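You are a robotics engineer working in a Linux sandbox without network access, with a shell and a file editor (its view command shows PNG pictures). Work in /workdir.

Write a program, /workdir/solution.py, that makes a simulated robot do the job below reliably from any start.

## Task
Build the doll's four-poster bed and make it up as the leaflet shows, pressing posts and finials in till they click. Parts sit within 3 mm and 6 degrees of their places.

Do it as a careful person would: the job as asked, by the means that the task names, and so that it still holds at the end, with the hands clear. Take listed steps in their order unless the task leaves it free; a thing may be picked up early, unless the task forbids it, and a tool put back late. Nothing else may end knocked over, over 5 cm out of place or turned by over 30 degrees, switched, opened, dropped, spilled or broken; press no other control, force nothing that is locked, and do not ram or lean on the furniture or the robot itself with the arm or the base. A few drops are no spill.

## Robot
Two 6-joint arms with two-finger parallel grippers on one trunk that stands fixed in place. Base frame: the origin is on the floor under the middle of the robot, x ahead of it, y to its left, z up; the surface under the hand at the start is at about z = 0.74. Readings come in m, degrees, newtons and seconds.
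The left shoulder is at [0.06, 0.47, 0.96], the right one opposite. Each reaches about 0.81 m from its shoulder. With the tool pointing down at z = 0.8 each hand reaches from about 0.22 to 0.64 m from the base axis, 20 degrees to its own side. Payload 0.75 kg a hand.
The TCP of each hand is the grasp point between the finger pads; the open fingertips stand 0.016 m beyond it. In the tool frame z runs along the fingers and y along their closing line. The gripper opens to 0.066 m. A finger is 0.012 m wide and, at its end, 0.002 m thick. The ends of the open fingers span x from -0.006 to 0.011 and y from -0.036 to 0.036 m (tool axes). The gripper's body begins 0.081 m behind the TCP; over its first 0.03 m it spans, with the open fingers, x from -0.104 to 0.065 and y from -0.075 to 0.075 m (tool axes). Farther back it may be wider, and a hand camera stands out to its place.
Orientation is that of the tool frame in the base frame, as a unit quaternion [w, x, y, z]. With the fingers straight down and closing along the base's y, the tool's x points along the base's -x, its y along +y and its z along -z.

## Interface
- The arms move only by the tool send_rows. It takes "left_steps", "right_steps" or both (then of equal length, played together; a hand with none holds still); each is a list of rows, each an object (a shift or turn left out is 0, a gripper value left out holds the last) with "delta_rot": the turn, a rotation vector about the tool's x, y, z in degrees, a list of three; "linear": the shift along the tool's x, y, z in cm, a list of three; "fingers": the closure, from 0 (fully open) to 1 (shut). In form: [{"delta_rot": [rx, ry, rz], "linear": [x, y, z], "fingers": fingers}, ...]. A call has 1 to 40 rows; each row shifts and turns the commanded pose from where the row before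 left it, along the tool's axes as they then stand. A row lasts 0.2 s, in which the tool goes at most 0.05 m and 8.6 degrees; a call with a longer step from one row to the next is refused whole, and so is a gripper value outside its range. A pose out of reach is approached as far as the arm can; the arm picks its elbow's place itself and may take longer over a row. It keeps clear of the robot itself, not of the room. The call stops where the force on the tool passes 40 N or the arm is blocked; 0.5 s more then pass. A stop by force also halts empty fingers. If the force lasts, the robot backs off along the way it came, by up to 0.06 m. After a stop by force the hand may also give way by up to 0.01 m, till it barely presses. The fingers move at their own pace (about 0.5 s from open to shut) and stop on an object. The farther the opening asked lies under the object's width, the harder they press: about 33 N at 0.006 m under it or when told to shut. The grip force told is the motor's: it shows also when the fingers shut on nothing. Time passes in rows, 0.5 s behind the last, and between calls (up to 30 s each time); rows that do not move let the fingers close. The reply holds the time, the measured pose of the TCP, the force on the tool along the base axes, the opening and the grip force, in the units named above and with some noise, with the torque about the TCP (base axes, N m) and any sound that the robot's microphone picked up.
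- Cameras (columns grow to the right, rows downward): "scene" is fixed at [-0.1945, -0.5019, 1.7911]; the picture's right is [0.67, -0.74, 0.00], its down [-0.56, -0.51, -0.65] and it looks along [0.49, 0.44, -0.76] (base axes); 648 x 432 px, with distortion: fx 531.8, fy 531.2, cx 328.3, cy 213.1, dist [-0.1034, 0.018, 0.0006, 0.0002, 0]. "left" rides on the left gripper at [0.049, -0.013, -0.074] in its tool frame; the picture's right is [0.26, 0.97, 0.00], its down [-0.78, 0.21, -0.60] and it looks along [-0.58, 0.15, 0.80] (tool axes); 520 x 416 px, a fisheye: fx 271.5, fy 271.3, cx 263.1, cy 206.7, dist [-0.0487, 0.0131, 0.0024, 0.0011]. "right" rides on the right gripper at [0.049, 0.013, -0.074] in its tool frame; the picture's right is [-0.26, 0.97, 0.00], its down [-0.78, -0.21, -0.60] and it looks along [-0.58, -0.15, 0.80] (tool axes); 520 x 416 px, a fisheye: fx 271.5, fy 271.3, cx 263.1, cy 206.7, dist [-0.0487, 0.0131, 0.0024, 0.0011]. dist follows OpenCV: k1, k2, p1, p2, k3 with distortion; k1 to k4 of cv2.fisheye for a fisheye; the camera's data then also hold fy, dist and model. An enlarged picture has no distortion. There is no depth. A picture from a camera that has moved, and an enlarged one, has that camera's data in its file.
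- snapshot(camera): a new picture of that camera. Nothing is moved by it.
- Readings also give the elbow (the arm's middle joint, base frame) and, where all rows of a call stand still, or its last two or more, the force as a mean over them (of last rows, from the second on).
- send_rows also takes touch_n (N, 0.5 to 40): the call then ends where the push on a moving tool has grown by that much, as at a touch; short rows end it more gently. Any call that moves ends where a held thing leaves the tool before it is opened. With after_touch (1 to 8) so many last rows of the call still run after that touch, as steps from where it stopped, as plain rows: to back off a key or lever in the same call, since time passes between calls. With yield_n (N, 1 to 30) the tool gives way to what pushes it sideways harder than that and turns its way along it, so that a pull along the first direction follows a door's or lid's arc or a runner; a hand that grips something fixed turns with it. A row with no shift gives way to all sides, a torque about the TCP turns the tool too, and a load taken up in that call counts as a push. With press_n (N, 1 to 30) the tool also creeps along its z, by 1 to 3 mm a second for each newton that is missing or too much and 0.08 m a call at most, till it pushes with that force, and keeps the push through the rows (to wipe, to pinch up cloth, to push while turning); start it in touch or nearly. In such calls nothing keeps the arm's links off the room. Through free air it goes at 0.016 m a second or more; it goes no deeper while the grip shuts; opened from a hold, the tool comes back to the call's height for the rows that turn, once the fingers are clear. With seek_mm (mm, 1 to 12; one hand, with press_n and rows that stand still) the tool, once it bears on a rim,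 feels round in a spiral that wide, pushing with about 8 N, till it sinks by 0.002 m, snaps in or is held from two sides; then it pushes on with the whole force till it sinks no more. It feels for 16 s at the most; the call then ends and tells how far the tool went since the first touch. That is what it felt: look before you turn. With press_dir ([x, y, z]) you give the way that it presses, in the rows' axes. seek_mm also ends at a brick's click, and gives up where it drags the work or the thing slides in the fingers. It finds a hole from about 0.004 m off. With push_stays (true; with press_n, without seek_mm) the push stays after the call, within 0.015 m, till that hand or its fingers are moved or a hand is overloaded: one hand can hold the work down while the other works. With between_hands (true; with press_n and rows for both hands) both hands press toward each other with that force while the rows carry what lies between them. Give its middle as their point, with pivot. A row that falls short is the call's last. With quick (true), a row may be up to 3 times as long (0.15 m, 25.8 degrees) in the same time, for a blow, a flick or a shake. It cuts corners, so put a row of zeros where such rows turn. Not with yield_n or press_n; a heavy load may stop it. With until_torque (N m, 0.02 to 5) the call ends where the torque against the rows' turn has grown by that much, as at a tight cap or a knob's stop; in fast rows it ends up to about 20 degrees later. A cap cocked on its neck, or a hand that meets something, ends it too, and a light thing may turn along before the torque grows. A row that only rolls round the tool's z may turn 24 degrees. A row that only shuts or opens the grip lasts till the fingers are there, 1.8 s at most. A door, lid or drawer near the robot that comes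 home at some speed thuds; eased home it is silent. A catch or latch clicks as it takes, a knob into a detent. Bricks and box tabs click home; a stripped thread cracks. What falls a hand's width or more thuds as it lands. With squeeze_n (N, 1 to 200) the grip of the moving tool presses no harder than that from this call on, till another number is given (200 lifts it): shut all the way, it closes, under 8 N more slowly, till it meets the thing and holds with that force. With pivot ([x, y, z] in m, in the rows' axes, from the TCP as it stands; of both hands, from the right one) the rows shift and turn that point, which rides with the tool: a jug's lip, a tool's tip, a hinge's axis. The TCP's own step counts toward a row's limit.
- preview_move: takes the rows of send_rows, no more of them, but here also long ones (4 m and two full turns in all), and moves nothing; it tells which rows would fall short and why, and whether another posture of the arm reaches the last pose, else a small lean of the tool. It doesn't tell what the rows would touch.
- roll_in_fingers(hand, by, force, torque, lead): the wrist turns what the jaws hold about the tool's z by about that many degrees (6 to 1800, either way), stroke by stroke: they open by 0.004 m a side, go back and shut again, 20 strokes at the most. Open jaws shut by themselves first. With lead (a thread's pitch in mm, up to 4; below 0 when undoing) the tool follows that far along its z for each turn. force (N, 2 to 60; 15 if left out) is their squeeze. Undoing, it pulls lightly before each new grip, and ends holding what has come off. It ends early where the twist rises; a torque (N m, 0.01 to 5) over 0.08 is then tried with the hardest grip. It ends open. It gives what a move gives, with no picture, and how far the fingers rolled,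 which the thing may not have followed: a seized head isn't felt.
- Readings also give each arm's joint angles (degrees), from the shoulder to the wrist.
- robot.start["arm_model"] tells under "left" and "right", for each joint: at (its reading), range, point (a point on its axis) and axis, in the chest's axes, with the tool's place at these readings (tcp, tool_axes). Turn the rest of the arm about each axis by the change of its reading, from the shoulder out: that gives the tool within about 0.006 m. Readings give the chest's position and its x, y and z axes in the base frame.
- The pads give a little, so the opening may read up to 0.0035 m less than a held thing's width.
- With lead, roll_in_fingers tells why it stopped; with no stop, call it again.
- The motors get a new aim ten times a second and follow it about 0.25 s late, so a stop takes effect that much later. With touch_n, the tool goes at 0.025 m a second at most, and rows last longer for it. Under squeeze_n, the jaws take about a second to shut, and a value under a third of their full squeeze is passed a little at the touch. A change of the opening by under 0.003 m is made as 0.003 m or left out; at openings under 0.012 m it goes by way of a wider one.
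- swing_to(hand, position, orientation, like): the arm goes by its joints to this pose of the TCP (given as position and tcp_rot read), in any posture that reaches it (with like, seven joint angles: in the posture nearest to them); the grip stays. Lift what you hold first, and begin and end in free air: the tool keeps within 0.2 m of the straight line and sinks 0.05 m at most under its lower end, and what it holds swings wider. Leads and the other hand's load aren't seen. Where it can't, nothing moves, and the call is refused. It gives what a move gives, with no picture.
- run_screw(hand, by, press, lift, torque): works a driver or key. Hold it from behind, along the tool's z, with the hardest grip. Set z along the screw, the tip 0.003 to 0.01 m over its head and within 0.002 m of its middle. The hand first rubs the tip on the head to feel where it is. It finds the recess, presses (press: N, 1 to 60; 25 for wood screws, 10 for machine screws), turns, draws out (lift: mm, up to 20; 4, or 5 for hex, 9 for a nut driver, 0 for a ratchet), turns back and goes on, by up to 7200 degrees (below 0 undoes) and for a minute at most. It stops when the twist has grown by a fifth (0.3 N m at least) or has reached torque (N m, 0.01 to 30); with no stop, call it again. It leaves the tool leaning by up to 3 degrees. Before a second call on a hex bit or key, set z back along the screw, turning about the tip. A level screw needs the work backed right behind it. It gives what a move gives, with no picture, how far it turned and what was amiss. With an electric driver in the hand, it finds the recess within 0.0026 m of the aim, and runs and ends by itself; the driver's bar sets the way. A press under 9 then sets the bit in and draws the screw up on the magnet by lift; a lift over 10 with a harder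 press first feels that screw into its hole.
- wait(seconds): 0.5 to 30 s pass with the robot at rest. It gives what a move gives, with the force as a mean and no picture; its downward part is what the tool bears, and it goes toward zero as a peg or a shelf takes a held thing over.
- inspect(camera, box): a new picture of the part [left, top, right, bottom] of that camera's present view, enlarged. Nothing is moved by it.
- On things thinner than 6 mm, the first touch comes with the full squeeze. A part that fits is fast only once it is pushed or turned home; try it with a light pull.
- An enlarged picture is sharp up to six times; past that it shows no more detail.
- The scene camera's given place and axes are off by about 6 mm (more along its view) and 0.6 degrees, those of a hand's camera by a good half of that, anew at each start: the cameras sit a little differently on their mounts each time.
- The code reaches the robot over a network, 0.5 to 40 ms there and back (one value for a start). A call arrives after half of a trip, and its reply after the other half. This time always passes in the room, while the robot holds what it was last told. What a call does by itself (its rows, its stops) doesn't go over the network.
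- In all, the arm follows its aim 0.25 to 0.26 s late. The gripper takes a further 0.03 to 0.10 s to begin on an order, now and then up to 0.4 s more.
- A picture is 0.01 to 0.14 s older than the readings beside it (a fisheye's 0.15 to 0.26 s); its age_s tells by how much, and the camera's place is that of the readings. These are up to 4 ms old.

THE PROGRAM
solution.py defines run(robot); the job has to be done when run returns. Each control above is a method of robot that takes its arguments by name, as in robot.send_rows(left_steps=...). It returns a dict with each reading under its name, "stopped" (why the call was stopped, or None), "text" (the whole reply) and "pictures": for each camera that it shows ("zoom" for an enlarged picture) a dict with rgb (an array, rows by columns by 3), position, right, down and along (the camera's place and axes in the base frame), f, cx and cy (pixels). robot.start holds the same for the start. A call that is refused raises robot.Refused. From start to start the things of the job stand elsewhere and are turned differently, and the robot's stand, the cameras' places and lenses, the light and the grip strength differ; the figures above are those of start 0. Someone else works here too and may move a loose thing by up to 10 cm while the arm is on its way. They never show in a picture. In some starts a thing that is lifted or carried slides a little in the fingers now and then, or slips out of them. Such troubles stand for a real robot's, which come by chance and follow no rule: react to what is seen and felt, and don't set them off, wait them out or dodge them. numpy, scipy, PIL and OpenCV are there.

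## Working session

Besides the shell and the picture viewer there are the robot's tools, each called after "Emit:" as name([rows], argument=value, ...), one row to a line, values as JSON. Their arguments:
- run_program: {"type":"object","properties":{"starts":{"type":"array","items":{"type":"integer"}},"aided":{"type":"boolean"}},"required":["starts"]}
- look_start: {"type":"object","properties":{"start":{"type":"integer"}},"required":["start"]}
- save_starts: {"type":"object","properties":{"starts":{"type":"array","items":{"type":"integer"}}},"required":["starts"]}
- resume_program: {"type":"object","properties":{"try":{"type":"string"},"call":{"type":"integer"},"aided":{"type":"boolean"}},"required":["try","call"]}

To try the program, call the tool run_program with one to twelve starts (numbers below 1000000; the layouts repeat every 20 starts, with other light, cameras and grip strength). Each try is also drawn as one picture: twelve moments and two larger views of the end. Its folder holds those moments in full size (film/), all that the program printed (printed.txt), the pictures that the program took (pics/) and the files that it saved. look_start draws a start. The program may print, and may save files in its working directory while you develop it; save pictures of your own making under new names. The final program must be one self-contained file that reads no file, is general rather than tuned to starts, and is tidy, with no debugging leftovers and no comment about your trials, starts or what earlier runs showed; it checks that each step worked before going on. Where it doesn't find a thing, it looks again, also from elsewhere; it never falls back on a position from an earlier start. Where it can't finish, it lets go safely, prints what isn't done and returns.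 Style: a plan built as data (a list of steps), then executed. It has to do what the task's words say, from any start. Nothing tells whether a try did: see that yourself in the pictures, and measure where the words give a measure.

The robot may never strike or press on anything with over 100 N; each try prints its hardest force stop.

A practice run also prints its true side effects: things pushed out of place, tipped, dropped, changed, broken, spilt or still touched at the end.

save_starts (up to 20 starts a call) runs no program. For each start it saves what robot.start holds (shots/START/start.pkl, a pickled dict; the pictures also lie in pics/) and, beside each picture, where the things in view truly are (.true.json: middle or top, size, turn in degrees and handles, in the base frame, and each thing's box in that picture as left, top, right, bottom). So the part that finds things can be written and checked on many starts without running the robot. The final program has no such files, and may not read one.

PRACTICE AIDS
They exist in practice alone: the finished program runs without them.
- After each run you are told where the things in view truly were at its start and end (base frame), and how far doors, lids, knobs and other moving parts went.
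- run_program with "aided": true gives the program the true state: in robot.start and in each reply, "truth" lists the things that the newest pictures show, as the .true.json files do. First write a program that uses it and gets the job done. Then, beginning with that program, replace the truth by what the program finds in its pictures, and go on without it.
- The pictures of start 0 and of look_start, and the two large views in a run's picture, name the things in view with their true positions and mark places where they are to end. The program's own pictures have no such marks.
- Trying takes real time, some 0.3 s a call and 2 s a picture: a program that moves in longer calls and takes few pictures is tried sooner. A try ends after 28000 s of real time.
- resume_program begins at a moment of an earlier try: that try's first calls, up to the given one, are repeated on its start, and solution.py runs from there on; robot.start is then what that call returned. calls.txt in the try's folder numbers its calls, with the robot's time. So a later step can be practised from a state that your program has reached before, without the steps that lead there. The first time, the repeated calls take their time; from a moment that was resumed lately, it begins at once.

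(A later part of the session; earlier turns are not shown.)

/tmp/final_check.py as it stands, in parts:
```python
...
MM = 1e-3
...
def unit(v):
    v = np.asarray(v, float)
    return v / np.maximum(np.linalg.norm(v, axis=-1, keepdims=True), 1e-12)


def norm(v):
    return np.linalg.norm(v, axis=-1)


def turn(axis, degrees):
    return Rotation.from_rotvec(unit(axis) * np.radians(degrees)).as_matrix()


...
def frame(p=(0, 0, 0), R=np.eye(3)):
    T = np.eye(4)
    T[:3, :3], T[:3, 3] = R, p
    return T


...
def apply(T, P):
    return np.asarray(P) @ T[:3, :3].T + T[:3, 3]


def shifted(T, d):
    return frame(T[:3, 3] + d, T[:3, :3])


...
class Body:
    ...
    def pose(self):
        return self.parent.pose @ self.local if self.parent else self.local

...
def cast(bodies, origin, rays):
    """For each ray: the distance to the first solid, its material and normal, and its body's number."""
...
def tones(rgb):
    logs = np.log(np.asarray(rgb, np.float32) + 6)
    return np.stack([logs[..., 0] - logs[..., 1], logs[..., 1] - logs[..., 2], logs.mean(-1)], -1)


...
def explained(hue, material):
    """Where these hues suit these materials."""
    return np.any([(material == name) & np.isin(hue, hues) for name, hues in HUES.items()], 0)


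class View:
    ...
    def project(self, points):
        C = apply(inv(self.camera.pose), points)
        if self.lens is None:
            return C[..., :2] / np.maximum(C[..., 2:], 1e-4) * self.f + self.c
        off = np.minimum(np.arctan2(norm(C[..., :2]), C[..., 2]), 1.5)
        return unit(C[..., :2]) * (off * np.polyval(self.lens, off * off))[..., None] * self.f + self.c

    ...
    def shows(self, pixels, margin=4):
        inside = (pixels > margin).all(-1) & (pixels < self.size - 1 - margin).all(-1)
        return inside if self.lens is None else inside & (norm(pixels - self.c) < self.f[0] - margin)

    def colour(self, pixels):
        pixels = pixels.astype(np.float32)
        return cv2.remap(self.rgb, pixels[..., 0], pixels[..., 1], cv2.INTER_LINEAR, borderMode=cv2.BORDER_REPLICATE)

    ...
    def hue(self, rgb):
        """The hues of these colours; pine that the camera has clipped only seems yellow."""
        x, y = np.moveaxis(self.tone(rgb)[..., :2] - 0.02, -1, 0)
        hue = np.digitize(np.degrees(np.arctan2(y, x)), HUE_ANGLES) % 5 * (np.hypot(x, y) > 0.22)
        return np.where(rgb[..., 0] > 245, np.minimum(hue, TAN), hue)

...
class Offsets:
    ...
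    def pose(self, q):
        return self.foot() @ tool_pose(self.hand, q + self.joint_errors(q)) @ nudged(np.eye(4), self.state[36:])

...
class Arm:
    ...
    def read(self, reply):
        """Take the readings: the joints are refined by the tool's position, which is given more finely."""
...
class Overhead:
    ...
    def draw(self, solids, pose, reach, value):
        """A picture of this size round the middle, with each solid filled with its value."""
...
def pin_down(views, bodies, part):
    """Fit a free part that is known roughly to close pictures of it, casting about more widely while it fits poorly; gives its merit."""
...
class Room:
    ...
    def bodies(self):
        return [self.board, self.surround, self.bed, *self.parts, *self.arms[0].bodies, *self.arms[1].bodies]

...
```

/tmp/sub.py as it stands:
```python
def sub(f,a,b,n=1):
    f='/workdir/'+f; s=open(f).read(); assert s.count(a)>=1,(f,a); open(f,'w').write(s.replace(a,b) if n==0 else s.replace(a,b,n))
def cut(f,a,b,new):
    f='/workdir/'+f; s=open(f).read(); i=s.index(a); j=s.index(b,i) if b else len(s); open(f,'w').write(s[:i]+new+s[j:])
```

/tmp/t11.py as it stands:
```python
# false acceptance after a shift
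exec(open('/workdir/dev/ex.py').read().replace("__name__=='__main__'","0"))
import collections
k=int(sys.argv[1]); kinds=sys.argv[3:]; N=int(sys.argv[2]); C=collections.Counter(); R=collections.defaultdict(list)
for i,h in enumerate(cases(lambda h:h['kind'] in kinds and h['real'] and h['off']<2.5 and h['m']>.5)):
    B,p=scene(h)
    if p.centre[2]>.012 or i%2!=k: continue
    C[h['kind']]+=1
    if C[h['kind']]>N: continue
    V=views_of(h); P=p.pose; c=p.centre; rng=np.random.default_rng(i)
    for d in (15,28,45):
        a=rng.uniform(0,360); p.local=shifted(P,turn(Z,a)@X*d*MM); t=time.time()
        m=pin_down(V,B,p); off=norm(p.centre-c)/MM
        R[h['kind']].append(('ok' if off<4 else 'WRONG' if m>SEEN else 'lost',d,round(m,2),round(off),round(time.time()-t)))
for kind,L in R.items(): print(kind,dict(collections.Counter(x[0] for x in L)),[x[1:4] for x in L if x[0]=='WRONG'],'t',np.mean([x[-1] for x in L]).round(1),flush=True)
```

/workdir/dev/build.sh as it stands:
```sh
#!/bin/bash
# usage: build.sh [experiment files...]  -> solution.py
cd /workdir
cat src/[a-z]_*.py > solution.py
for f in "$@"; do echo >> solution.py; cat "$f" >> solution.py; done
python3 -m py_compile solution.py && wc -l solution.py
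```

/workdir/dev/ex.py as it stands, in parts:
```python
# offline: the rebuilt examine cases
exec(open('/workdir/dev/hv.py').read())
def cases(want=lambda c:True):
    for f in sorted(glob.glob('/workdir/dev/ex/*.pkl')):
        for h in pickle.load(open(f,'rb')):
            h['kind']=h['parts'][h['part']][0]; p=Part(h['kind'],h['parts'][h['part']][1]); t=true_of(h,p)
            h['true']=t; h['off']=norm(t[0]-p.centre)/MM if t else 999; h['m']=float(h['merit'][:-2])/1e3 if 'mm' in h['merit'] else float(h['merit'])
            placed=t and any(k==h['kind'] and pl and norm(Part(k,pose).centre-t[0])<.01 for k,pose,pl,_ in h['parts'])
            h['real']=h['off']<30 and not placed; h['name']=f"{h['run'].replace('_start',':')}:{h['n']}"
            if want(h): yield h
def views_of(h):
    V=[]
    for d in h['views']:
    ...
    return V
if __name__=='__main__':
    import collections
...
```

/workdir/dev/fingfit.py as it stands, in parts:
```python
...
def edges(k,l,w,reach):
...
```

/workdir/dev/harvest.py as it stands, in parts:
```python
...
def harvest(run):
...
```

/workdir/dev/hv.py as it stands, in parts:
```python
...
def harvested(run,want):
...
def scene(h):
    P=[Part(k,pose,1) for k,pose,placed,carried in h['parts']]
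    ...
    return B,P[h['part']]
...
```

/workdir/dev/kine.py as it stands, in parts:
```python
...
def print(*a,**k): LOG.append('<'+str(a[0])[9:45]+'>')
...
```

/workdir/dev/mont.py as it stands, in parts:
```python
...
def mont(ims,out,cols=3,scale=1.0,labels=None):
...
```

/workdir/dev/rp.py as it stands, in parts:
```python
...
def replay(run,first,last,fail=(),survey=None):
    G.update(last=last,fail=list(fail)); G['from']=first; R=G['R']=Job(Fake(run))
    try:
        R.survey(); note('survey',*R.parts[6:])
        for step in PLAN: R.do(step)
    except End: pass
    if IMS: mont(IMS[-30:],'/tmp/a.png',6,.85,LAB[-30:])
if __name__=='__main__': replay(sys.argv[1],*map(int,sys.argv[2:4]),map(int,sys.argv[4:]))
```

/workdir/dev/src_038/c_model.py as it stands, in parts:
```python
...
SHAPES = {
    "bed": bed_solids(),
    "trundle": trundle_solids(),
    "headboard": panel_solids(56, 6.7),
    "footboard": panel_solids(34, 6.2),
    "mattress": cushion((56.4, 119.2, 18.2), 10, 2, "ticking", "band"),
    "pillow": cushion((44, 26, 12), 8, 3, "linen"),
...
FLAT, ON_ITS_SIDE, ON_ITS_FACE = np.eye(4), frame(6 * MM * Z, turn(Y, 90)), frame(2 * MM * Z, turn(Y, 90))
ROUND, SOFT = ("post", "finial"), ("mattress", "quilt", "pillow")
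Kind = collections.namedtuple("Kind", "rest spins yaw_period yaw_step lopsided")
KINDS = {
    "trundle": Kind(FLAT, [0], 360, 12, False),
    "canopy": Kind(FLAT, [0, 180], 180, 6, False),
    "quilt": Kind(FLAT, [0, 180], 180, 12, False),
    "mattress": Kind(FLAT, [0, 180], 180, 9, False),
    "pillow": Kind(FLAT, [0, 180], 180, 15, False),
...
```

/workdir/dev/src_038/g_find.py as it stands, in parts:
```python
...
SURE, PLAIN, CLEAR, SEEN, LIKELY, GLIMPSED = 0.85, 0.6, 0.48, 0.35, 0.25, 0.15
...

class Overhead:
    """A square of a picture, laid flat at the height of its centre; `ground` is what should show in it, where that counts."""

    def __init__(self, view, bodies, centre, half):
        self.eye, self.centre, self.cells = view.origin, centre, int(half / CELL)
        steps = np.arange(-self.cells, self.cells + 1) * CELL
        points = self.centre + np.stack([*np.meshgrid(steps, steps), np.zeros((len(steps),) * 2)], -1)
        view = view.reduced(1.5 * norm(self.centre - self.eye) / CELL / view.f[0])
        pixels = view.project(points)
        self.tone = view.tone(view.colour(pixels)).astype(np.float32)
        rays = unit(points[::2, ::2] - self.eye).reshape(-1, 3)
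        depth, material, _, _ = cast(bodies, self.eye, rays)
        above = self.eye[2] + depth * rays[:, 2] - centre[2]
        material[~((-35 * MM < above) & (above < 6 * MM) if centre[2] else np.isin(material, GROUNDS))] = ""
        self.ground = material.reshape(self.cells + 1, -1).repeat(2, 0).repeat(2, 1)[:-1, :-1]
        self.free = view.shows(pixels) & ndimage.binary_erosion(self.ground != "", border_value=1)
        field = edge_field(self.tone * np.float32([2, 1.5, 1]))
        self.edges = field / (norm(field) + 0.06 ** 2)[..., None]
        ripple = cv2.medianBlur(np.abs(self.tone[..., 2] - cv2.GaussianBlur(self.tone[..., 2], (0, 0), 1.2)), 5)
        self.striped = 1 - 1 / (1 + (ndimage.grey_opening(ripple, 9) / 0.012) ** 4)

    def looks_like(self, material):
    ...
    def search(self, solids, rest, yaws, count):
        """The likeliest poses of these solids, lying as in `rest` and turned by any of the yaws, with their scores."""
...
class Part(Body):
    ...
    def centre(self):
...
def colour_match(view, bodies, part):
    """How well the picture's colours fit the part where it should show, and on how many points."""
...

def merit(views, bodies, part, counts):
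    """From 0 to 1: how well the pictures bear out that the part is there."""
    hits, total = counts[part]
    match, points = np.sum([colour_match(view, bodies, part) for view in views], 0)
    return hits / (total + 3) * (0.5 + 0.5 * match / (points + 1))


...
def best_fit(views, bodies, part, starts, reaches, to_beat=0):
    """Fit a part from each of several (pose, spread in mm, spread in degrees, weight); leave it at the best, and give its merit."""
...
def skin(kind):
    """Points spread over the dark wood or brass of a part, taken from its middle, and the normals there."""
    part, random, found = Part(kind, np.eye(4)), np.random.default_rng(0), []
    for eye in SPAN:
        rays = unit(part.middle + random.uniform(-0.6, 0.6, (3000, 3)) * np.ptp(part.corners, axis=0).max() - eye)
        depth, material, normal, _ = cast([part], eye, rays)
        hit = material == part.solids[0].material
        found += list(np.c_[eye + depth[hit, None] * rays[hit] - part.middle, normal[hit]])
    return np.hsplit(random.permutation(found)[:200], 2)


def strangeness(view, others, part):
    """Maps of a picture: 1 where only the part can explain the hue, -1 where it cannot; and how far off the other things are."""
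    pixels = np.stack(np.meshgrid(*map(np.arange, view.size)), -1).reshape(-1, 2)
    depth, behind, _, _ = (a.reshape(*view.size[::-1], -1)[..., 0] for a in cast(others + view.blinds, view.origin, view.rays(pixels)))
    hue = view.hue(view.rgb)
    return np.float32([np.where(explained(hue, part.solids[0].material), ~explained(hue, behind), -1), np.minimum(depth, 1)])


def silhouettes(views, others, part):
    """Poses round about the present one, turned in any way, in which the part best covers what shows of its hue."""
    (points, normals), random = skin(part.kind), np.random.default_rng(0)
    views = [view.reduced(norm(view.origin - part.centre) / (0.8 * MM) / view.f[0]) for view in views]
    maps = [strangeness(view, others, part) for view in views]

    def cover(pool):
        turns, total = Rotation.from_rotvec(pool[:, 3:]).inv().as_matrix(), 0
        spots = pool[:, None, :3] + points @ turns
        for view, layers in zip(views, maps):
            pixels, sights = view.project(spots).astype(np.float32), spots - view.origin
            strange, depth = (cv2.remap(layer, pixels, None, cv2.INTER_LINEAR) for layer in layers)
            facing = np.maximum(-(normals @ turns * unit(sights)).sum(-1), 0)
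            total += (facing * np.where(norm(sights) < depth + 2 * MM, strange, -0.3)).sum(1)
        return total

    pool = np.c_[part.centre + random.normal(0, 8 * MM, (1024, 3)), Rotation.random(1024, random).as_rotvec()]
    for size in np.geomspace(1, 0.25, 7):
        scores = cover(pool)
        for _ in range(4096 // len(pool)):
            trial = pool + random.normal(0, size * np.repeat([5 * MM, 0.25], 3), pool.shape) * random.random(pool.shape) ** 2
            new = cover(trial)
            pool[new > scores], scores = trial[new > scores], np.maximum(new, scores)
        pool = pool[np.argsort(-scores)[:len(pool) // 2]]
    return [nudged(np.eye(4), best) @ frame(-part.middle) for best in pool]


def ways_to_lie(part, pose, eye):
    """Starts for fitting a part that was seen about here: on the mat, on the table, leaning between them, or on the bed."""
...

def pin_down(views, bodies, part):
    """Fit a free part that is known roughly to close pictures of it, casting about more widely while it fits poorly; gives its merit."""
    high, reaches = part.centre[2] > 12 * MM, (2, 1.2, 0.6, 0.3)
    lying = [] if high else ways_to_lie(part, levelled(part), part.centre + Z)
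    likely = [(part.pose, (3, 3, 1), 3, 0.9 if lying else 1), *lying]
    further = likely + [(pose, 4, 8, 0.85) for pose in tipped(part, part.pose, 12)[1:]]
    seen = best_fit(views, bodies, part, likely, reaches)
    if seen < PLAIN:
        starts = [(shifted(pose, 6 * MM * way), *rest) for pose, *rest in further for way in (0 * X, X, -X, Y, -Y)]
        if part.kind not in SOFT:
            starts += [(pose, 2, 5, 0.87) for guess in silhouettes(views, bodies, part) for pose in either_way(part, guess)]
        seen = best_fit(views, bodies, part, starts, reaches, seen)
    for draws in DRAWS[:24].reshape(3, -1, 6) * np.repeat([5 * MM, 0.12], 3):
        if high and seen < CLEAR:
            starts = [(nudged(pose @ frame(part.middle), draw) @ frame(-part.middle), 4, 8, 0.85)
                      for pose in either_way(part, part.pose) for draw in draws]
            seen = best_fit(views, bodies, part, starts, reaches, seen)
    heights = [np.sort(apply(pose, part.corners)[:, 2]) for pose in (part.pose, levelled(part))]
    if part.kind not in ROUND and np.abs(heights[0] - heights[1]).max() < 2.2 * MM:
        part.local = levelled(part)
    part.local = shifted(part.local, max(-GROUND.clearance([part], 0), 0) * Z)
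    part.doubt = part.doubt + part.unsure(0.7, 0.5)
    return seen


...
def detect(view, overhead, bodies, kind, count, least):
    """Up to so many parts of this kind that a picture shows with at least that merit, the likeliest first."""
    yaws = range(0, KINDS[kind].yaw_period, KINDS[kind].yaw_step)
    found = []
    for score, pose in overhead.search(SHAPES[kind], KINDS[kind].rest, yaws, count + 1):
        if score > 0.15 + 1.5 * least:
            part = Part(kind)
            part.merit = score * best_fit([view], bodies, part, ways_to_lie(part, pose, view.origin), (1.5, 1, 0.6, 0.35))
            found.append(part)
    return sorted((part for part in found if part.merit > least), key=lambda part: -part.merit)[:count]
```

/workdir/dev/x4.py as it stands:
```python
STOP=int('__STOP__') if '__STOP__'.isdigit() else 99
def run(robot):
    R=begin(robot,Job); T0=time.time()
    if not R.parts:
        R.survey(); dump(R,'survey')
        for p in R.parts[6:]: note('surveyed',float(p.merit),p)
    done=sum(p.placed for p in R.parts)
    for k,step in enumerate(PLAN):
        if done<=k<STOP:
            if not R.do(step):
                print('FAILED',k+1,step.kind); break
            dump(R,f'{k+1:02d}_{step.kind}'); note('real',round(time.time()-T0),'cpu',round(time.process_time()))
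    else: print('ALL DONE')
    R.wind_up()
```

```bash
cd /workdir; export OMP_NUM_THREADS=1 OPENBLAS_NUM_THREADS=1; cat > /tmp/st.py <<'E'
exec(open('/workdir/dev/ex.py').read().replace("__name__=='__main__'","0"))
def rip(view, bodies, mattress):
    spots = apply(mattress.pose, np.array(list(itertools.product(range(-22, 23, 4), range(-54, 55, 9), [18]))) * MM)
    own = view.shows(view.project(spots)) & (cast(bodies + view.blinds, view.origin, unit(spots - view.origin))[3] == bodies.index(mattress))
    rgb = view.colour(view.project(spots[:, None] + np.arange(-3, 4)[:, None] * MM * mattress.pose[:3, 0]))[own]
    tone=tones(rgb)
    return norm(np.diff(tone,axis=1).std(1)), rgb.mean((1,2))
for h in cases(lambda h:h['kind']=='mattress' and h['real'] and h['off']<3):
    B,p=scene(h); V=views_of(h); P=p.pose; out=[]
    for s in (0,80):
        p.local=P@frame(s*MM*X)
        r=[rip(v,B,p) for v in V]
        out.append(' '.join(f'{np.percentile(x,q)*1e3 if len(x) else -1:3.0f}' for x,_ in r for q in ((5,20,50) if s==0 else (50,80,95)))+' b '+' '.join(f'{np.percentile(b,20) if len(b) else -1:3.0f}' for _,b in r))
    print(h['name'].ljust(12),' | '.join(out))
E
python3 /tmp/st.py
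```

```text
035:100:191   87  98 116  74  88 105 b 222 209 |  10  24  40  10  13  24 b 171 156
035:104:225   74  89 101  67  82  98 b 182 175 |   9  15  77   7  10  13 b 152 145
035:107:210   61  71  84  74  85  99 b 187 173 |   9  14  91   8  12  69 b 159 153
035:108:228   10  20  29   8  12  19 b 247 249 |  13  29  52  15  37 107 b 211 206
035:108:256   12  18  31   1   3   8 b 245 252 |  12  21  41  20  53 174 b 168 207
035:108:281    7  19  42   3   4   8 b 240 252 |  39 282 532  17  94 395 b 150 213
035:111:196   87 107 124  87 100 117 b 203 208 |   8  16  22  11  26  37 b 181 131
035:112:227   69  78  96  69  83 103 b 228 198 |   5  15  20   7  12  19 b 187 176
035:114:266   69  81  94  86  98 113 b 228 197 |   6   7   9   6   9  11 b 232 188
035:114:419   58  70  87  93 106 125 b 198 182 |  -1  -1  -1  -1  -1  -1 b  -1  -1
035:114:445   76  84 102  76  95 115 b 205 205 |  36  62  91  35  63  90 b 157 165
035:114:481   76  95 111  86 104 121 b 217 164 |  21  95 159  47 169 253 b 176 118
036:120:226   43  55  69  88 101 117 b 240 179 |   9  17  47  13  19  26 b 194 139
036:124:344   88 100 115  88 102 115 b 157 162 |  10  14  18   8  12  16 b 130 137
036:125:260   79  91 107  75  84  99 b 180 174 |  10  14  69   6   8   9 b 175 200
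036:125:286   70  79  94  78  97 119 b 198 187 |  32  52  81  36  57  87 b 134 144
036:126:199   39  50  71  57  67  78 b 219 217 |   8  12  79   8  12 120 b 191 181
036:127:205   88 104 121  80  93 108 b 198 175 |  11  19  31   8  16 122 b 118 157
036:128:326   81  92 107  55  71  93 b 210 197 |  18  70 319  17  31 146 b 140 126
036:130:248   70  86 104  72  80 101 b 215 188 |  15  31  86  20  73 283 b 166 145
036:133:364   82  97 114  85 100 118 b 181 202 |  10  15  20  13  19 160 b 153 160
036:133:388  106 117 137  63  81  98 b 148 138 |  37 164 251  29  61 157 b 131 116
036:134:213   83 103 123  85 101 120 b 200 195 |   3   4  15   6   7  10 b 249 206
036:135:273   95 114 132  87  96 111 b 168 179 |  11  26  40   9  17  25 b 122 148
036:136:191   96 110 128  90 112 125 b 170 164 |  20  42  61  10  23  78 b 123 124
036:138:328   16  39  80  44  57  78 b 227 227 |  12  21  37  12  21  29 b 143 162
036:138:354   86  98 115  72  79  89 b 172 181 |  38  87 107  35  49  79 b 118 145
```

```bash
cd /workdir; export OMP_NUM_THREADS=1 OPENBLAS_NUM_THREADS=1; cat > /tmp/e1.py <<'E'
exec(open('/tmp/sub.py').read())
sub('src/g_find.py','''def merit(views, bodies, part, counts):
    """From 0 to 1: how well the pictures bear out that the part is there."""
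    hits, total = counts[part]
    match, points = np.sum([colour_match(view, bodies, part) for view in views], 0)
    return hits / (total + 3) * (0.5 + 0.5 * match / (points + 1))
''','''def stripes(view, bodies, mattress):
    """On how many points where the mattress's top should show the picture is striped or glaring, and of how many."""
    spots = apply(mattress.pose, np.array(list(itertools.product(range(-22, 23, 4), range(-54, 55, 9), [18]))) * MM)
    owner = cast(bodies + view.blinds, view.origin, unit(spots - view.origin))[3]
    own = view.shows(view.project(spots)) & (owner == bodies.index(mattress))
    rgb = view.colour(view.project(spots[:, None] + np.arange(-3, 4)[:, None] * MM * mattress.pose[:3, 0]))
    striped = (norm(np.diff(tones(rgb), axis=1).std(1)) > 0.04) | (rgb.mean((1, 2)) > 235)
    return (striped & own).sum(), own.sum()


def merit(views, bodies, part, counts):
    """From 0 to 1: how well the pictures bear out that the part is there. The mattress's stripes easily pass for its edges."""
    hits, total = counts[part]
    match, points = np.sum([colour_match(view, bodies, part) for view in views], 0)
    striped, top = np.sum([stripes(view, bodies, part) for view in views], 0) + 5 if part.kind == "mattress" else (1, 1)
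    return hits / (total + 3) * (0.5 + 0.5 * match / (points + 1)) * (striped / top) ** 3
''',1)
sub('src/g_find.py','''    seen = best_fit(views, bodies, part, likely, reaches)
    if seen < PLAIN:
''','''    if part.kind in SOFT and not high:
        for view in views:
            overhead = Overhead(view, [body for body in bodies + view.blinds if body is not part], part.centre * [1, 1, 0], 0.13)
            likely += [start for _, pose in overhead.search(part.solids, FLAT, yaws_of(part.kind), 1)
                       for start in ways_to_lie(part, pose, view.origin)]
    seen = best_fit(views, bodies, part, likely, reaches)
    if seen < PLAIN:
''',1)
sub('src/g_find.py','''    yaws = range(0, KINDS[kind].yaw_period, KINDS[kind].yaw_step)
    found = []
    for score, pose in overhead.search(SHAPES[kind], KINDS[kind].rest, yaws, count + 1):''','''    found = []
    for score, pose in overhead.search(SHAPES[kind], KINDS[kind].rest, KINDS[kind].yaws, count + 1):''',1)
sub('src/g_find.py','yaws_of(part.kind)','KINDS[part.kind].yaws',1)
s=open('src/c_model.py').read()
import re
s=s.replace('"rest spins yaw_period yaw_step lopsided"','"rest spins yaws lopsided"')
s=re.sub(r'\], (360|180), (\d+), (True|False)\)',r'], range(0, \1, \2), \3)',s)
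open('src/c_model.py','w').write(s)
E
python3 /tmp/e1.py; tail -12 src/c_model.py; grep -n "yaw_period\|yaw_step" src/*.py dev/*.py | head; for k in 0 1; do timeout 560 python3 /tmp/t11.py $k 8 mattress quilt pillow > /tmp/o$k 2>&1 & done; wait; cat /tmp/o0 /tmp/o1
```

```text
Kind = collections.namedtuple("Kind", "rest spins yaws lopsided")
KINDS = {
    "trundle": Kind(FLAT, [0], range(0, 360, 12), False),
    "canopy": Kind(FLAT, [0, 180], range(0, 180, 6), False),
    "quilt": Kind(FLAT, [0, 180], range(0, 180, 12), False),
    "mattress": Kind(FLAT, [0, 180], range(0, 180, 9), False),
    "pillow": Kind(FLAT, [0, 180], range(0, 180, 15), False),
    "finial": Kind(ON_ITS_SIDE, [0, -12, 12], range(0, 360, 30), True),
    "post": Kind(ON_ITS_SIDE, [0, -12, 12, -24, 24, -40, 40, -60, 60], range(0, 360, 8), True),
    "headboard": Kind(ON_ITS_FACE, [0, 180], range(0, 360, 12), True),
    "footboard": Kind(ON_ITS_FACE, [0, 180], range(0, 360, 12), True),
}
dev/solution_038.py:328:Kind = collections.namedtuple("Kind", "rest spins yaw_period yaw_step lopsided")
dev/solution_038.py:1320:    yaws = range(0, KINDS[kind].yaw_period, KINDS[kind].yaw_step)
mattress {'ok': 24} [] t 1.2
quilt {'ok': 24} [] t 1.3
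pillow {'ok': 24} [] t 1.0
pillow {'ok': 24} [] t 0.8
mattress {'ok': 22, 'WRONG': 2} [(28, np.float64(0.6), 11), (45, np.float64(0.59), 11)] t 1.5
quilt {'ok': 24} [] t 1.4
```

```bash
cd /workdir; export OMP_NUM_THREADS=1 OPENBLAS_NUM_THREADS=1; cat > /tmp/t12.py <<'E'
exec(open('/workdir/dev/ex.py').read().replace("__name__=='__main__'","0"))
k=int(sys.argv[1])
for i,h in enumerate(cases(lambda h:h['kind']=='mattress')):
    if i%2!=k: continue
    B,p=scene(h); V=views_of(h); P=p.pose; rng=np.random.default_rng(i); out=[]; c=h['true'][0] if h['true'] else p.centre
    for d in (0,6,11,20,35,50):
        p.local=shifted(P,turn(Z,rng.uniform(0,360))@X*d*MM); m=pin_down(V,B,p); out.append(f'{m:.2f}/{norm(p.centre-c)/MM:<3.0f}')
    print(h['name'].ljust(12),'R' if h['real'] else '-',f"z{c[2]*1e3:.0f} {h['m']:.2f}/{h['off']:.0f} |",*out,flush=True)
E
for k in 0 1; do timeout 560 python3 /tmp/t12.py $k > /tmp/o$k 2>&1 & done; wait; cat /tmp/o0 /tmp/o1 | sort; ls runs/*/harvest.pkl | wc -l
```

```text
035:100:191  R z9 0.75/1 | 0.92/0   0.92/0   0.92/0   0.92/0   0.92/0   0.87/0  
035:104:225  R z9 0.69/2 | 0.74/2   0.74/2   0.74/2   0.74/2   0.74/2   0.74/2  
035:107:210  R z9 0.55/1 | 0.76/1   0.76/1   0.76/1   0.76/1   0.76/1   0.76/1  
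035:108:228  R z9 0.64/1 | 0.88/1   0.88/1   0.88/1   0.59/11  0.61/10  0.59/11 
035:108:256  R z20 0.62/1 | 0.87/1   0.87/1   0.87/1   0.74/1   0.14/27  0.05/48 
035:108:281  R z9 0.70/1 | 0.97/1   0.97/1   0.97/1   0.97/1   0.97/1   0.97/1  
035:111:196  R z9 0.85/0 | 0.94/0   0.94/0   0.94/0   0.94/0   0.94/0   0.94/0  
035:112:217  - z9 0.28/70 | 0.55/1   0.55/1   0.54/1   0.55/1   0.54/1   0.55/1  
035:112:227  R z9 0.71/2 | 0.81/1   0.81/1   0.80/1   0.80/1   0.81/1   0.79/1  
035:114:266  R z9 0.68/2 | 0.79/2   0.80/2   0.80/2   0.79/2   0.80/2   0.79/2  
035:114:296  - z56 0.22/37 | 0.21/37  0.16/37  0.13/33  0.11/28  0.07/33  0.05/51 
035:114:324  - z56 0.23/33 | 0.10/33  0.10/33  0.08/34  0.06/33  0.04/46  0.04/59 
035:114:356  - z56 0.18/160 | 0.04/180 0.03/175 0.03/171 0.02/180 0.03/181 0.01/205
035:114:362  - z56 0.16/388 | 0.01/383 0.01/387 0.01/388 0.01/380 0.02/361 0.01/359
035:114:394  R z56 0.29/24 | 0.06/30  0.07/34  0.08/23  0.10/30  0.08/21  0.04/41 
035:114:400  R z56 0.41/29 | 0.05/29  0.06/29  0.06/29  0.11/54  0.07/23  0.04/79 
035:114:410  - z22 0.23/45 | 0.09/46  0.09/41  0.06/40  0.11/30  0.09/50  0.09/97 
035:114:419  R z22 0.71/1 | 0.85/1   0.84/1   0.85/1   0.36/4   0.08/14  0.06/46 
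035:114:445  R z9 0.79/1 | 0.87/0   0.87/0   0.86/0   0.87/0   0.86/0   0.87/0  
035:114:481  R z9 0.87/0 | 0.94/0   0.94/0   0.94/0   0.94/0   0.94/0   0.94/0  
036:120:226  R z9 0.59/1 | 0.91/1   0.91/1   0.91/1   0.91/1   0.91/1   0.91/1  
036:124:344  R z9 0.69/2 | 0.89/1   0.90/1   0.89/1   0.89/1   0.89/1   0.89/1  
036:125:260  R z9 0.71/0 | 0.89/0   0.89/0   0.89/0   0.89/0   0.90/0   0.89/0  
036:125:286  R z9 0.66/1 | 0.89/1   0.88/1   0.88/1   0.88/1   0.88/1   0.88/1  
036:126:199  R z9 0.66/2 | 0.88/2   0.89/2   0.88/2   0.88/2   0.88/2   0.88/2  
036:127:205  R z9 0.70/0 | 0.91/0   0.91/0   0.91/0   0.91/0   0.91/0   0.91/0  
036:128:326  R z9 0.72/1 | 0.95/1   0.95/1   0.95/1   0.95/1   0.94/1   0.95/1  
036:130:248  R z9 0.65/1 | 0.86/1   0.86/1   0.86/1   0.86/1   0.86/1   0.86/1  
036:133:364  R z9 0.68/1 | 0.86/1   0.86/1   0.86/1   0.86/1   0.86/1   0.86/1  
036:133:388  R z9 0.61/0 | 0.68/2   0.67/2   0.69/0   0.59/0   0.58/0   0.57/1  
036:134:213  R z9 0.69/1 | 0.93/1   0.93/1   0.93/1   0.93/1   0.93/1   0.93/1  
036:135:273  R z9 0.79/0 | 0.84/0   0.83/0   0.83/0   0.83/0   0.84/0   0.83/0  
036:136:191  R z9 0.64/0 | 0.79/0   0.78/0   0.78/0   0.78/0   0.79/0   0.78/0  
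036:138:328  R z9 0.77/0 | 0.93/0   0.93/0   0.93/0   0.93/0   0.93/0   0.93/0  
036:138:354  R z9 0.65/1 | 0.79/1   0.79/1   0.79/1   0.79/1   0.79/1   0.79/1  
72
```

```bash
cd /workdir; export OMP_NUM_THREADS=1 OPENBLAS_NUM_THREADS=1; cat > /tmp/e2.py <<'E'
exec(open('/tmp/sub.py').read())
sub('src/g_find.py','''    if part.kind in SOFT and not high:
        for view in views:
            overhead = Overhead(view, [body for body in bodies + view.blinds if body is not part], part.centre * [1, 1, 0], 0.13)
            likely += [start for _, pose in overhead.search(part.solids, FLAT, KINDS[part.kind].yaws, 1)
                       for start in ways_to_lie(part, pose, view.origin)]
    seen = best_fit(views, bodies, part, likely, reaches)
''','''    if part.kind in SOFT:
        seen = best_fit(views, bodies, part, likely + round_about(views, bodies, part, high), reaches)
        likely = [(shifted(part.pose, mm * MM * way), (3, 3, 1), 3, 0.9) for way in part.pose[:3, :2].T for mm in (-10, -5, 5, 10)]
    seen = best_fit(views, bodies, part, likely, reaches, seen)
''',1)
sub('src/g_find.py','''    high, reaches = part.centre[2] > 12 * MM, (2, 1.2, 0.6, 0.3)
''','''    high, reaches, seen = part.centre[2] > 12 * MM, (2, 1.2, 0.6, 0.3), 0
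''',1)
sub('src/g_find.py','''def pin_down(''','''def round_about(views, bodies, part, high):
    """Starts for fitting a part, from a search of each picture round where it was: on the mat, or as high as it was."""
    starts, spot = [], (part.centre - part.middle[2] * Z) * [1, 1, high]
    for view in views:
        overhead = Overhead(view, [body for body in bodies + view.blinds if body is not part], spot, 0.13)
        (_, pose), = overhead.search(part.solids, KINDS[part.kind].rest, KINDS[part.kind].yaws, 1)
        starts += ways_to_lie(part, pose, view.origin)
    return starts


def pin_down(''',1)
E
python3 /tmp/e2.py; sed -i "s/h\['kind'\]=='mattress')/h['kind']==sys.argv[2] and (len(sys.argv)<4 or any(a in h['name'] for a in sys.argv[3:])))/" /tmp/t12.py; for k in 0 1; do timeout 560 python3 /tmp/t12.py $k mattress :108: :114: :133: :107: > /tmp/o$k 2>&1 & done; wait; cat /tmp/o0 /tmp/o1 | sort
```

```text
035:107:210  R z9 0.55/1 | 0.76/1   0.76/1   0.76/1   0.76/1   0.76/1   0.76/1  
035:108:228  R z9 0.64/1 | 0.88/1   0.88/1   0.66/1   0.66/1   0.66/1   0.66/1  
035:108:256  R z20 0.62/1 | 0.87/1   0.87/1   0.79/1   0.78/1   0.78/1   0.69/1  
035:108:281  R z9 0.70/1 | 0.97/1   0.97/1   0.97/1   0.97/1   0.97/1   0.97/1  
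035:114:266  R z9 0.68/2 | 0.79/2   0.79/2   0.80/2   0.80/2   0.80/2   0.79/2  
035:114:296  - z56 0.22/37 | 0.21/37  0.14/37  0.22/34  0.20/37  0.12/35  0.20/43 
035:114:324  - z56 0.23/33 | 0.10/33  0.09/32  0.07/27  0.10/36  0.10/38  0.11/29 
035:114:356  - z56 0.18/160 | 0.34/42  0.21/49  0.27/49  0.04/179 0.03/175 0.03/176
035:114:362  - z56 0.16/388 | 0.01/383 0.02/371 0.01/380 0.01/388 0.01/389 0.00/413
035:114:394  R z56 0.29/24 | 0.08/27  0.07/26  0.10/29  0.11/20  0.10/21  0.08/49 
035:114:400  R z56 0.41/29 | 0.05/29  0.10/25  0.13/23  0.11/23  0.03/12  0.10/24 
035:114:410  - z22 0.23/45 | 0.31/27  0.28/26  0.21/35  0.17/54  0.25/47  0.07/96 
035:114:419  R z22 0.71/1 | 0.85/1   0.77/1   0.48/5   0.52/6   0.56/10  0.52/10 
035:114:445  R z9 0.79/1 | 0.87/0   0.87/0   0.87/0   0.86/0   0.86/0   0.86/0  
035:114:481  R z9 0.87/0 | 0.94/0   0.94/0   0.94/0   0.94/0   0.94/0   0.94/0  
036:133:364  R z9 0.68/1 | 0.86/1   0.86/1   0.86/1   0.86/1   0.86/1   0.86/1  
036:133:388  R z9 0.61/0 | 0.68/2   0.77/0   0.59/0   0.57/0   0.58/0   0.58/0  
```

```bash
cd /workdir; export OMP_NUM_THREADS=1 OPENBLAS_NUM_THREADS=1; cat > /tmp/t13.py <<'E'
exec(open('/workdir/dev/ex.py').read().replace("__name__=='__main__'","0"))
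I=[];L=[]
for h in cases(lambda h:h['kind']=='mattress' and h['name'] in ('035:114:296','035:114:356','035:114:394','035:114:410','035:114:419','036:133:388')):
    B,p=scene(h); V=views_of(h); m=pin_down(V,B,p); print(h['name'],h['true'],round(m,2))
    for v in V: I.append(cv2.resize(draw(v,B,[p],1),(320,320))); L.append(h['name'])
mont(I,'/tmp/a.png',4,1,L)
E
python3 /tmp/t13.py
```

```text
035:114:296 (array([0.087, 0.097, 0.056]), -2.0, 62) 0.21
035:114:356 (array([0.087, 0.097, 0.056]), -2.0, 62) 0.34
035:114:394 (array([0.087, 0.097, 0.056]), -2.0, 62) 0.08
035:114:410 (array([0.068, 0.116, 0.022]), -90.0, 33) 0.31
035:114:419 (array([0.068, 0.116, 0.022]), -90.0, 33) 0.85
036:133:388 (array([-0.08 ,  0.04 ,  0.009]), 0.0, 0) 0.68
```

View /tmp/a.png

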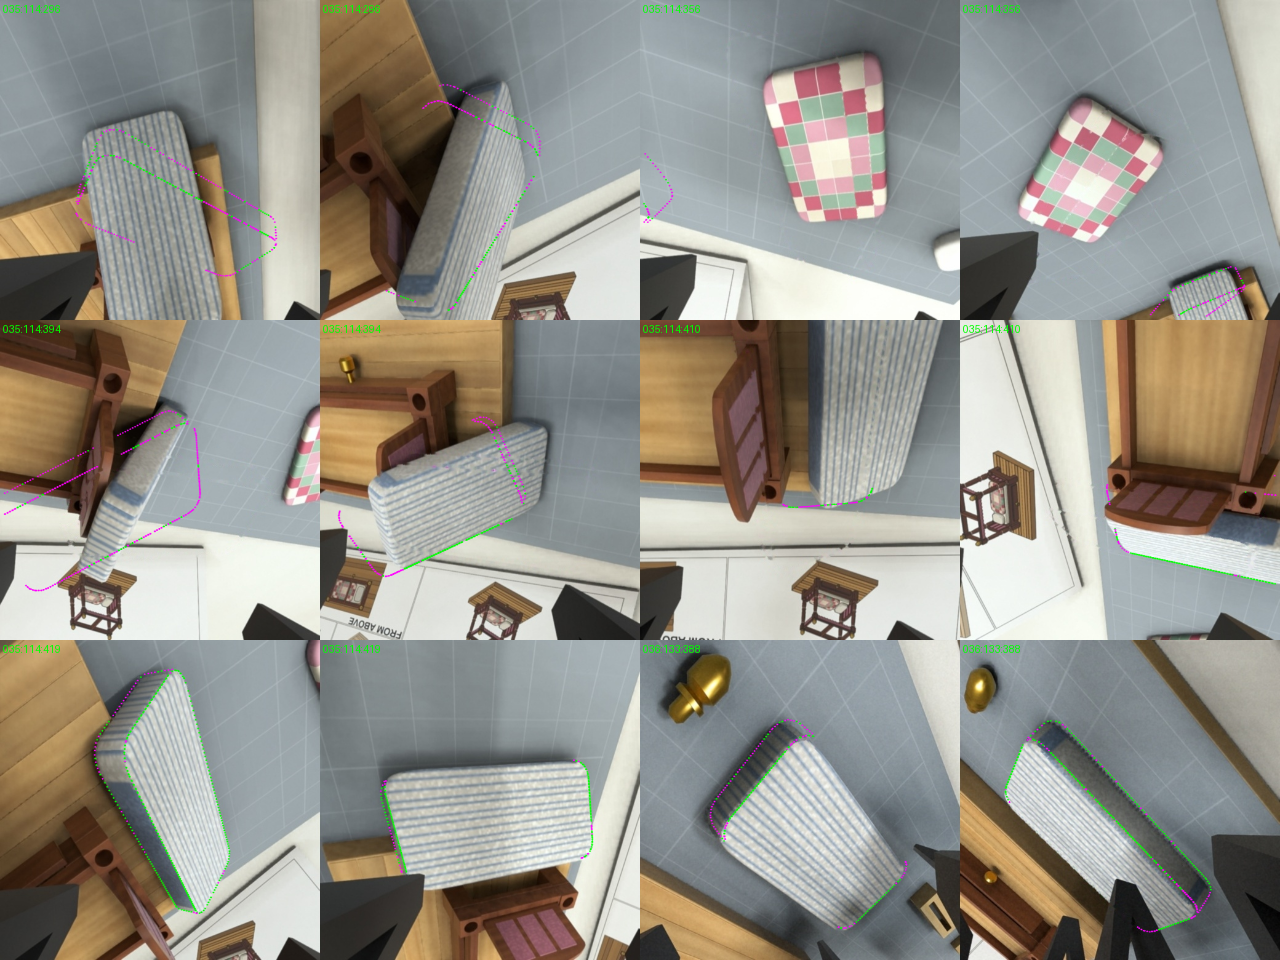

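```bash
cd /workdir; export OMP_NUM_THREADS=1 OPENBLAS_NUM_THREADS=1; cat > /tmp/e3.py <<'E'
exec(open('/tmp/sub.py').read())
sub('src/g_find.py','''        ripple = cv2.medianBlur(np.abs(self.tone[..., 2] - cv2.GaussianBlur(self.tone[..., 2], (0, 0), 1.2)), 5)
        self.striped = 1 - 1 / (1 + (ndimage.grey_opening(ripple, 9) / 0.012) ** 4)
''','''        self.striped = stripe_field(self.tone[..., 2])
''',1)
sub('src/g_find.py','''class Overhead:''','''def stripe_field(brightness):
    """From 0 to 1: where a picture is finely striped."""
    ripple = cv2.medianBlur(np.abs(brightness - cv2.GaussianBlur(brightness, (0, 0), 1.2)), 5)
    return 1 - 1 / (1 + (ndimage.grey_opening(ripple, 9) / 0.012) ** 4)


class Overhead:''',1)
sub('src/g_find.py','''    hue = view.hue(view.rgb)
    return np.float32([np.where(explained(hue, part.solids[0].material), ~explained(hue, behind), -1), np.minimum(depth, 1)])
''','''    hue = view.hue(view.rgb)
    strange = np.where(explained(hue, part.solids[0].material), ~explained(hue, behind), -1)
    if part.kind == "mattress":
        strange = np.where(strange < 0, -1, 2 * stripe_field(tones(view.rgb)[..., 2]) - 1)
    return np.float32([strange, np.minimum(depth, 1)])
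''',1)
sub('src/g_find.py','''        if part.kind not in SOFT:
            starts += [(pose, 2, 5, 0.87)''','''        if part.kind not in ("quilt", "pillow"):
            starts += [(pose, 2, 5, 0.87)''',1)
sub('src/g_find.py','''"""Maps of a picture: 1 where only the part can explain the hue, -1 where it cannot; and how far off the other things are."""''','''"""Maps of a picture: 1 where only the part explains the hue or stripes, -1 where it cannot; and how far off the rest is."""''',1)
sub('src/g_find.py','''Points spread over the dark wood or brass of a part,''','''Points spread over the main stuff of a part,''',1)
sub('src/g_find.py','''in which the part best covers what shows of its hue."""''','''in which the part best covers what shows of it."""''',1)
E
python3 /tmp/e3.py; for k in 0 1; do timeout 560 python3 /tmp/t12.py $k mattress :114: :133: :112: > /tmp/o$k 2>&1 & done; wait; cat /tmp/o0 /tmp/o1 | sort
```

```text
035:112:217  - z9 0.28/70 | 0.58/4   0.57/1   0.58/1   0.56/3   0.59/1   0.57/1  
035:112:227  R z9 0.71/2 | 0.81/1   0.81/1   0.80/1   0.81/1   0.80/1   0.80/1  
035:114:266  R z9 0.68/2 | 0.79/2   0.79/2   0.79/2   0.80/2   0.79/2   0.80/2  
035:114:296  - z56 0.22/37 | 0.57/2   0.52/25  0.45/23  0.55/24  0.38/31  0.37/26 
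035:114:324  - z56 0.23/33 | 0.17/7   0.14/12  0.17/12  0.13/5   0.20/8   0.22/9  
035:114:356  - z56 0.18/160 | 0.34/42  0.35/27  0.40/43  0.05/172 0.04/179 0.06/152
035:114:362  - z56 0.16/388 | 0.01/383 0.01/382 0.01/372 0.01/384 0.01/372 0.01/379
035:114:394  R z56 0.29/24 | 0.22/3   0.11/29  0.07/20  0.19/7   0.18/30  0.12/28 
035:114:400  R z56 0.41/29 | 0.43/2   0.28/4   0.24/1   0.11/21  0.16/21  0.22/22 
035:114:410  - z22 0.23/45 | 0.31/27  0.27/26  0.17/54  0.27/47  0.12/23  0.05/44 
035:114:419  R z22 0.71/1 | 0.85/1   0.84/1   0.85/1   0.74/1   0.76/1   0.74/1  
035:114:445  R z9 0.79/1 | 0.87/0   0.87/0   0.87/0   0.86/0   0.87/0   0.87/0  
035:114:481  R z9 0.87/0 | 0.94/0   0.94/0   0.94/0   0.94/0   0.94/0   0.94/0  
036:133:364  R z9 0.68/1 | 0.86/1   0.86/1   0.86/1   0.86/1   0.86/1   0.86/1  
036:133:388  R z9 0.61/0 | 0.68/2   0.61/0   0.58/0   0.60/0   0.58/0   0.58/0  
```

```bash
cd /workdir; export OMP_NUM_THREADS=1 OPENBLAS_NUM_THREADS=1; cat > /tmp/t14.py <<'E'
exec(open('/workdir/dev/hv.py').read())
import collections
R=collections.defaultdict(list); k=int(sys.argv[1])
for i,f in enumerate(sorted(glob.glob('/workdir/runs/03[3-7]*/harvest.pkl'))):
    if i%2!=k: continue
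    run=f.split('/')[-2]
    try:
        for h,V in harvested(run,lambda tag,kind:kind=='mattress' and tag!='examine'):
            B,p=scene(h); s,t=np.sum([stripes(v,B,p) for v in V],0)+5
            R[h['tag']].append((round(float((s/t)**3),2),int(t),run[2]+run[9:]))
    except Exception as e: print(run,repr(e)[:60])
for tag,L in R.items(): L.sort(); print(tag,len(L),'median',L[len(L)//2][0],L[:7])
E
for k in 0 1; do timeout 560 python3 /tmp/t14.py $k > /tmp/o$k 2>&1 & done; wait; cat /tmp/o0 /tmp/o1 | cut -c1-260 | tail -30
```

```text
033_start85 IndexError('list index out of range')
033_start90 IndexError('list index out of range')
033_start98 IndexError('list index out of range')
034_start100 IndexError('list index out of range')
034_start102 IndexError('list index out of range')
034_start111 IndexError('list index out of range')
035_start100 IndexError('list index out of range')
035_start104 IndexError('list index out of range')
035_start108 IndexError('list index out of range')
035_start111 IndexError('list index out of range')
035_start114 IndexError('list index out of range')
036_start120 IndexError('list index out of range')
036_start125 IndexError('list index out of range')
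036_start127 IndexError('list index out of range')
036_start130 IndexError('list index out of range')
036_start134 IndexError('list index out of range')
036_start136 IndexError('list index out of range')
033_start86 IndexError('list index out of range')
033_start93 IndexError('list index out of range')
033_start99 IndexError('list index out of range')
035_start107 IndexError('list index out of range')
035_start112 IndexError('list index out of range')
036_start124 IndexError('list index out of range')
036_start126 IndexError('list index out of range')
036_start128 IndexError('list index out of range')
036_start133 IndexError('list index out of range')
036_start135 IndexError('list index out of range')
036_start138 IndexError('list index out of range')
```

```bash
cd /workdir; cat dev/env.py | head -40; ls runs/036_start134; ls runs/*/harvest.pkl | cut -c6-8 | uniq -c; ls runs/*/calls*.pkl runs/*/*.pkl 2>/dev/null | sed 's/.*\///' | sort | uniq -c; df -h . | tail -1; cat dev/b.sh
```

```text
import pickle,sys,json,glob,time,os
for f in sorted(glob.glob('/workdir/src/[a-z]_*.py')): exec(compile(open(f).read(),f,'exec'))
np.set_printoptions(precision=4,suppress=True,linewidth=200)
sys.path.insert(0,'/workdir/dev')
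from mont import mont
def truth(start):
    T={}
    for c in ['scene','left','right']:
        for t in json.load(open(f'/workdir/shots/{start%20}/pics/000_{c}.true.json'))['things']: T[(t['name'],tuple(t['centre']))]=t
    tr=list(T.values()); b=[t for t in tr if 'grey' in t['name']][0]['centre']
    return tr,np.array([b[0],b[1],0.749])
def readpose(p,O=0): return frame(p['position']-O,Rotation.from_matrix(np.c_[p['right'],p['down'],p['along']]).as_matrix())
def draw(v,bodies,fitted,k=1.5,reach=3):
    im=cv2.resize(v.rgb.astype(np.uint8),None,fx=k,fy=k,interpolation=cv2.INTER_CUBIC)
    P,u,n,m,o=outline(v,bodies,fitted,4)
    if not len(P): return im
    off,s=find_edges(v,u,n,m,reach)
    for j,x in enumerate(u): cv2.circle(im,tuple(((x+0.5)*k*16-8).astype(int)),12,(0,255,0) if abs(off[j])<1.2 and s[j]>.12 else (255,0,255),-1,cv2.LINE_AA,4)
    return im
def records(path):
    f=open(path,'rb')
    while True:
        try: yield pickle.load(f)
        except (EOFError,pickle.UnpicklingError): return
def calls(run): return [r for f in sorted(glob.glob(f'/workdir/runs/{run}/calls*.pkl' if '/' not in run else run+'/calls*.pkl')) for r in records(f)]
def pics(run): return [(k,n,a,next(iter(r['pictures'].values()))) for k,(n,a,r) in enumerate(calls(run)) if n in('snapshot','inspect') and isinstance(r,dict)]
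KIND={'linen trundle':'trundle','striped mattress':'mattress','patchwork quilt':'quilt','bed pillow':'pillow','canopy frame':'canopy','brass finial':'finial','bed post':'post','headboard':'headboard','footboard':'footboard'}
LYING=frame([0,0,.0059],turn(Y,90))
def middle_of(kind): P=np.concatenate([s.points for s in SHAPES[kind]]); return (P.min(0)+P.max(0))/2
def survey(run):
    out=[]
    for d in pickle.load(open(f'/workdir/runs/{run}/survey.pkl','rb')):
        v=View(dict(rgb=d['rgb'],f=d['f'][0],fy=d['f'][1],cx=d['c'][0],cy=d['c'][1]),Body(local=d['cam'])); v.rgb=d['rgb'].astype(np.float32); v.mat=d['mat']
        out.append((v,d['centre'],hand_figure(d['hand'],d['T'],.066)))
    return out
def examined(kind):
    out=[]
    for f in sorted(glob.glob('/workdir/runs/*/examined.pkl')):
        for k,pose,vs,txt in pickle.load(open(f,'rb')):
            if k==kind:
calls.txt
film.png
fit_0042.jpg
fit_0046.jpg
fit_0049.jpg
fit_0055.jpg
fit_0059.jpg
fit_0068.jpg
fit_0072.jpg
fit_0075.jpg
fit_0078.jpg
fit_0082.jpg
fit_0088.jpg
fit_0092.jpg
fit_0098.jpg
fit_0102.jpg
fit_0105.jpg
fit_0111.jpg
fit_0118.jpg
fit_0128.jpg
fit_0138.jpg
fit_0145.jpg
fit_0151.jpg
fit_0155.jpg
fit_0158.jpg
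fit_0165.jpg
fit_0174.jpg
fit_0184.jpg
fit_0193.jpg
fit_0200.jpg
fit_0207.jpg
fit_0213.jpg
fit_0217.jpg
fit_0220.jpg
fit_0226.jpg
fit_0233.jpg
fit_0242.jpg
fit_0249.jpg
fit_0255.jpg
fit_0259.jpg
fit_0265.jpg
fit_0271.jpg
fit_0281.jpg
fit_0286.jpg
fit_0289.jpg
fit_0294.jpg
fit_0301.jpg
fit_0310.jpg
fit_0318.jpg
fit_0324.jpg
fit_0328.jpg
fit_0331.jpg
fit_0337.jpg
fit_0345.jpg
fit_0353.jpg
fit_0360.jpg
fit_0366.jpg
fit_0370.jpg
fit_0373.jpg
fit_0381.jpg
fit_0388.jpg
fit_0398.jpg
fit_0417.jpg
fit_0428.jpg
fit_0437.jpg
fit_0447.jpg
fit_0460.jpg
fit_0474.jpg
fit_0478.jpg
fit_0481.jpg
fit_0486.jpg
fit_0489.jpg
fit_0498.jpg
fit_0503.jpg
fit_0506.jpg
fit_0513.jpg
fit_0519.jpg
fit_0524.jpg
fit_0528.jpg
fit_0539.jpg
fit_0552.jpg
fit_0556.jpg
fit_0559.jpg
fit_0565.jpg
fit_0571.jpg
fit_0579.jpg
fit_0583.jpg
fit_0594.jpg
fit_0609.jpg
fit_0613.jpg
fit_0616.jpg
fit_0621.jpg
fit_0628.jpg
fit_0638.jpg
fit_0643.jpg
fit_0656.jpg
fit_0670.jpg
fit_0674.jpg
fit_0677.jpg
fit_0683.jpg
fit_0687.jpg
fit_0696.jpg
fit_0701.jpg
fit_0704.jpg
fit_0709.jpg
fit_0715.jpg
fit_0725.jpg
fit_0735.jpg
fit_0742.jpg
fit_0748.jpg
fit_0752.jpg
fit_0755.jpg
fit_0761.jpg
fit_0768.jpg
fit_0777.jpg
fit_0781.jpg
fit_0794.jpg
fit_0807.jpg
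fit_0811.jpg
fit_0814.jpg
fit_0820.jpg
fit_0823.jpg
fit_0832.jpg
fit_0837.jpg
fit_0840.jpg
fit_0846.jpg
fit_0853.jpg
fit_0860.jpg
fit_0866.jpg
fit_0877.jpg
fit_0889.jpg
fit_0893.jpg
fit_0896.jpg
fit_0904.jpg
fit_0911.jpg
fit_0921.jpg
fit_0925.jpg
fit_0936.jpg
fit_0947.jpg
fit_0951.jpg
fit_0954.jpg
fit_0960.jpg
fit_0968.jpg
fit_0976.jpg
fit_0980.jpg
fit_0992.jpg
harvest.pkl
log.txt
printed.txt
solution.py
state_01_trundle.pkl
state_02_headboard.pkl
state_03_footboard.pkl
state_04_mattress.pkl
state_05_pillow.pkl
state_06_quilt.pkl
state_07_post.pkl
state_08_post.pkl
state_09_post.pkl
state_10_post.pkl
state_11_canopy.pkl
state_12_finial.pkl
state_13_finial.pkl
state_14_finial.pkl
state_15_finial.pkl
state_survey.pkl
      6 030
     12 031
     12 032
      6 033
     12 034
     12 035
     12 036
     46 calls.pkl
      8 found.pkl
     72 harvest.pkl
     15 log.pkl
      1 peek.pkl
      6 start.pkl
     69 state_01_trundle.pkl
     64 state_02_headboard.pkl
     56 state_03_footboard.pkl
     52 state_04_mattress.pkl
     49 state_05_pillow.pkl
     49 state_06_quilt.pkl
     48 state_07_post.pkl
     46 state_08_post.pkl
     44 state_09_post.pkl
     42 state_10_post.pkl
     41 state_11_canopy.pkl
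     39 state_12_finial.pkl
     39 state_13_finial.pkl
     35 state_14_finial.pkl
     33 state_15_finial.pkl
      1 state_f02.pkl
      7 state_f03.pkl
      1 state_f05.pkl
      1 state_f07.pkl
      2 state_f10.pkl
      1 state_f15.pkl
      1 state_footboard.pkl
      1 state_footboard_aligned.pkl
      1 state_headboard.pkl
      1 state_headboard_aligned.pkl
     76 state_survey.pkl
      1 state_trundle.pkl
      8 survey.pkl
/dev/vda        252G  6.4G   75G   8% /
#!/bin/bash
# usage: b.sh [stop step] -> dev build
cd /workdir; sed "s/__STOP__/${1:-99}/g" dev/x4.py > /tmp/x.py; dev/build.sh dev/rec.py /tmp/x.py
```

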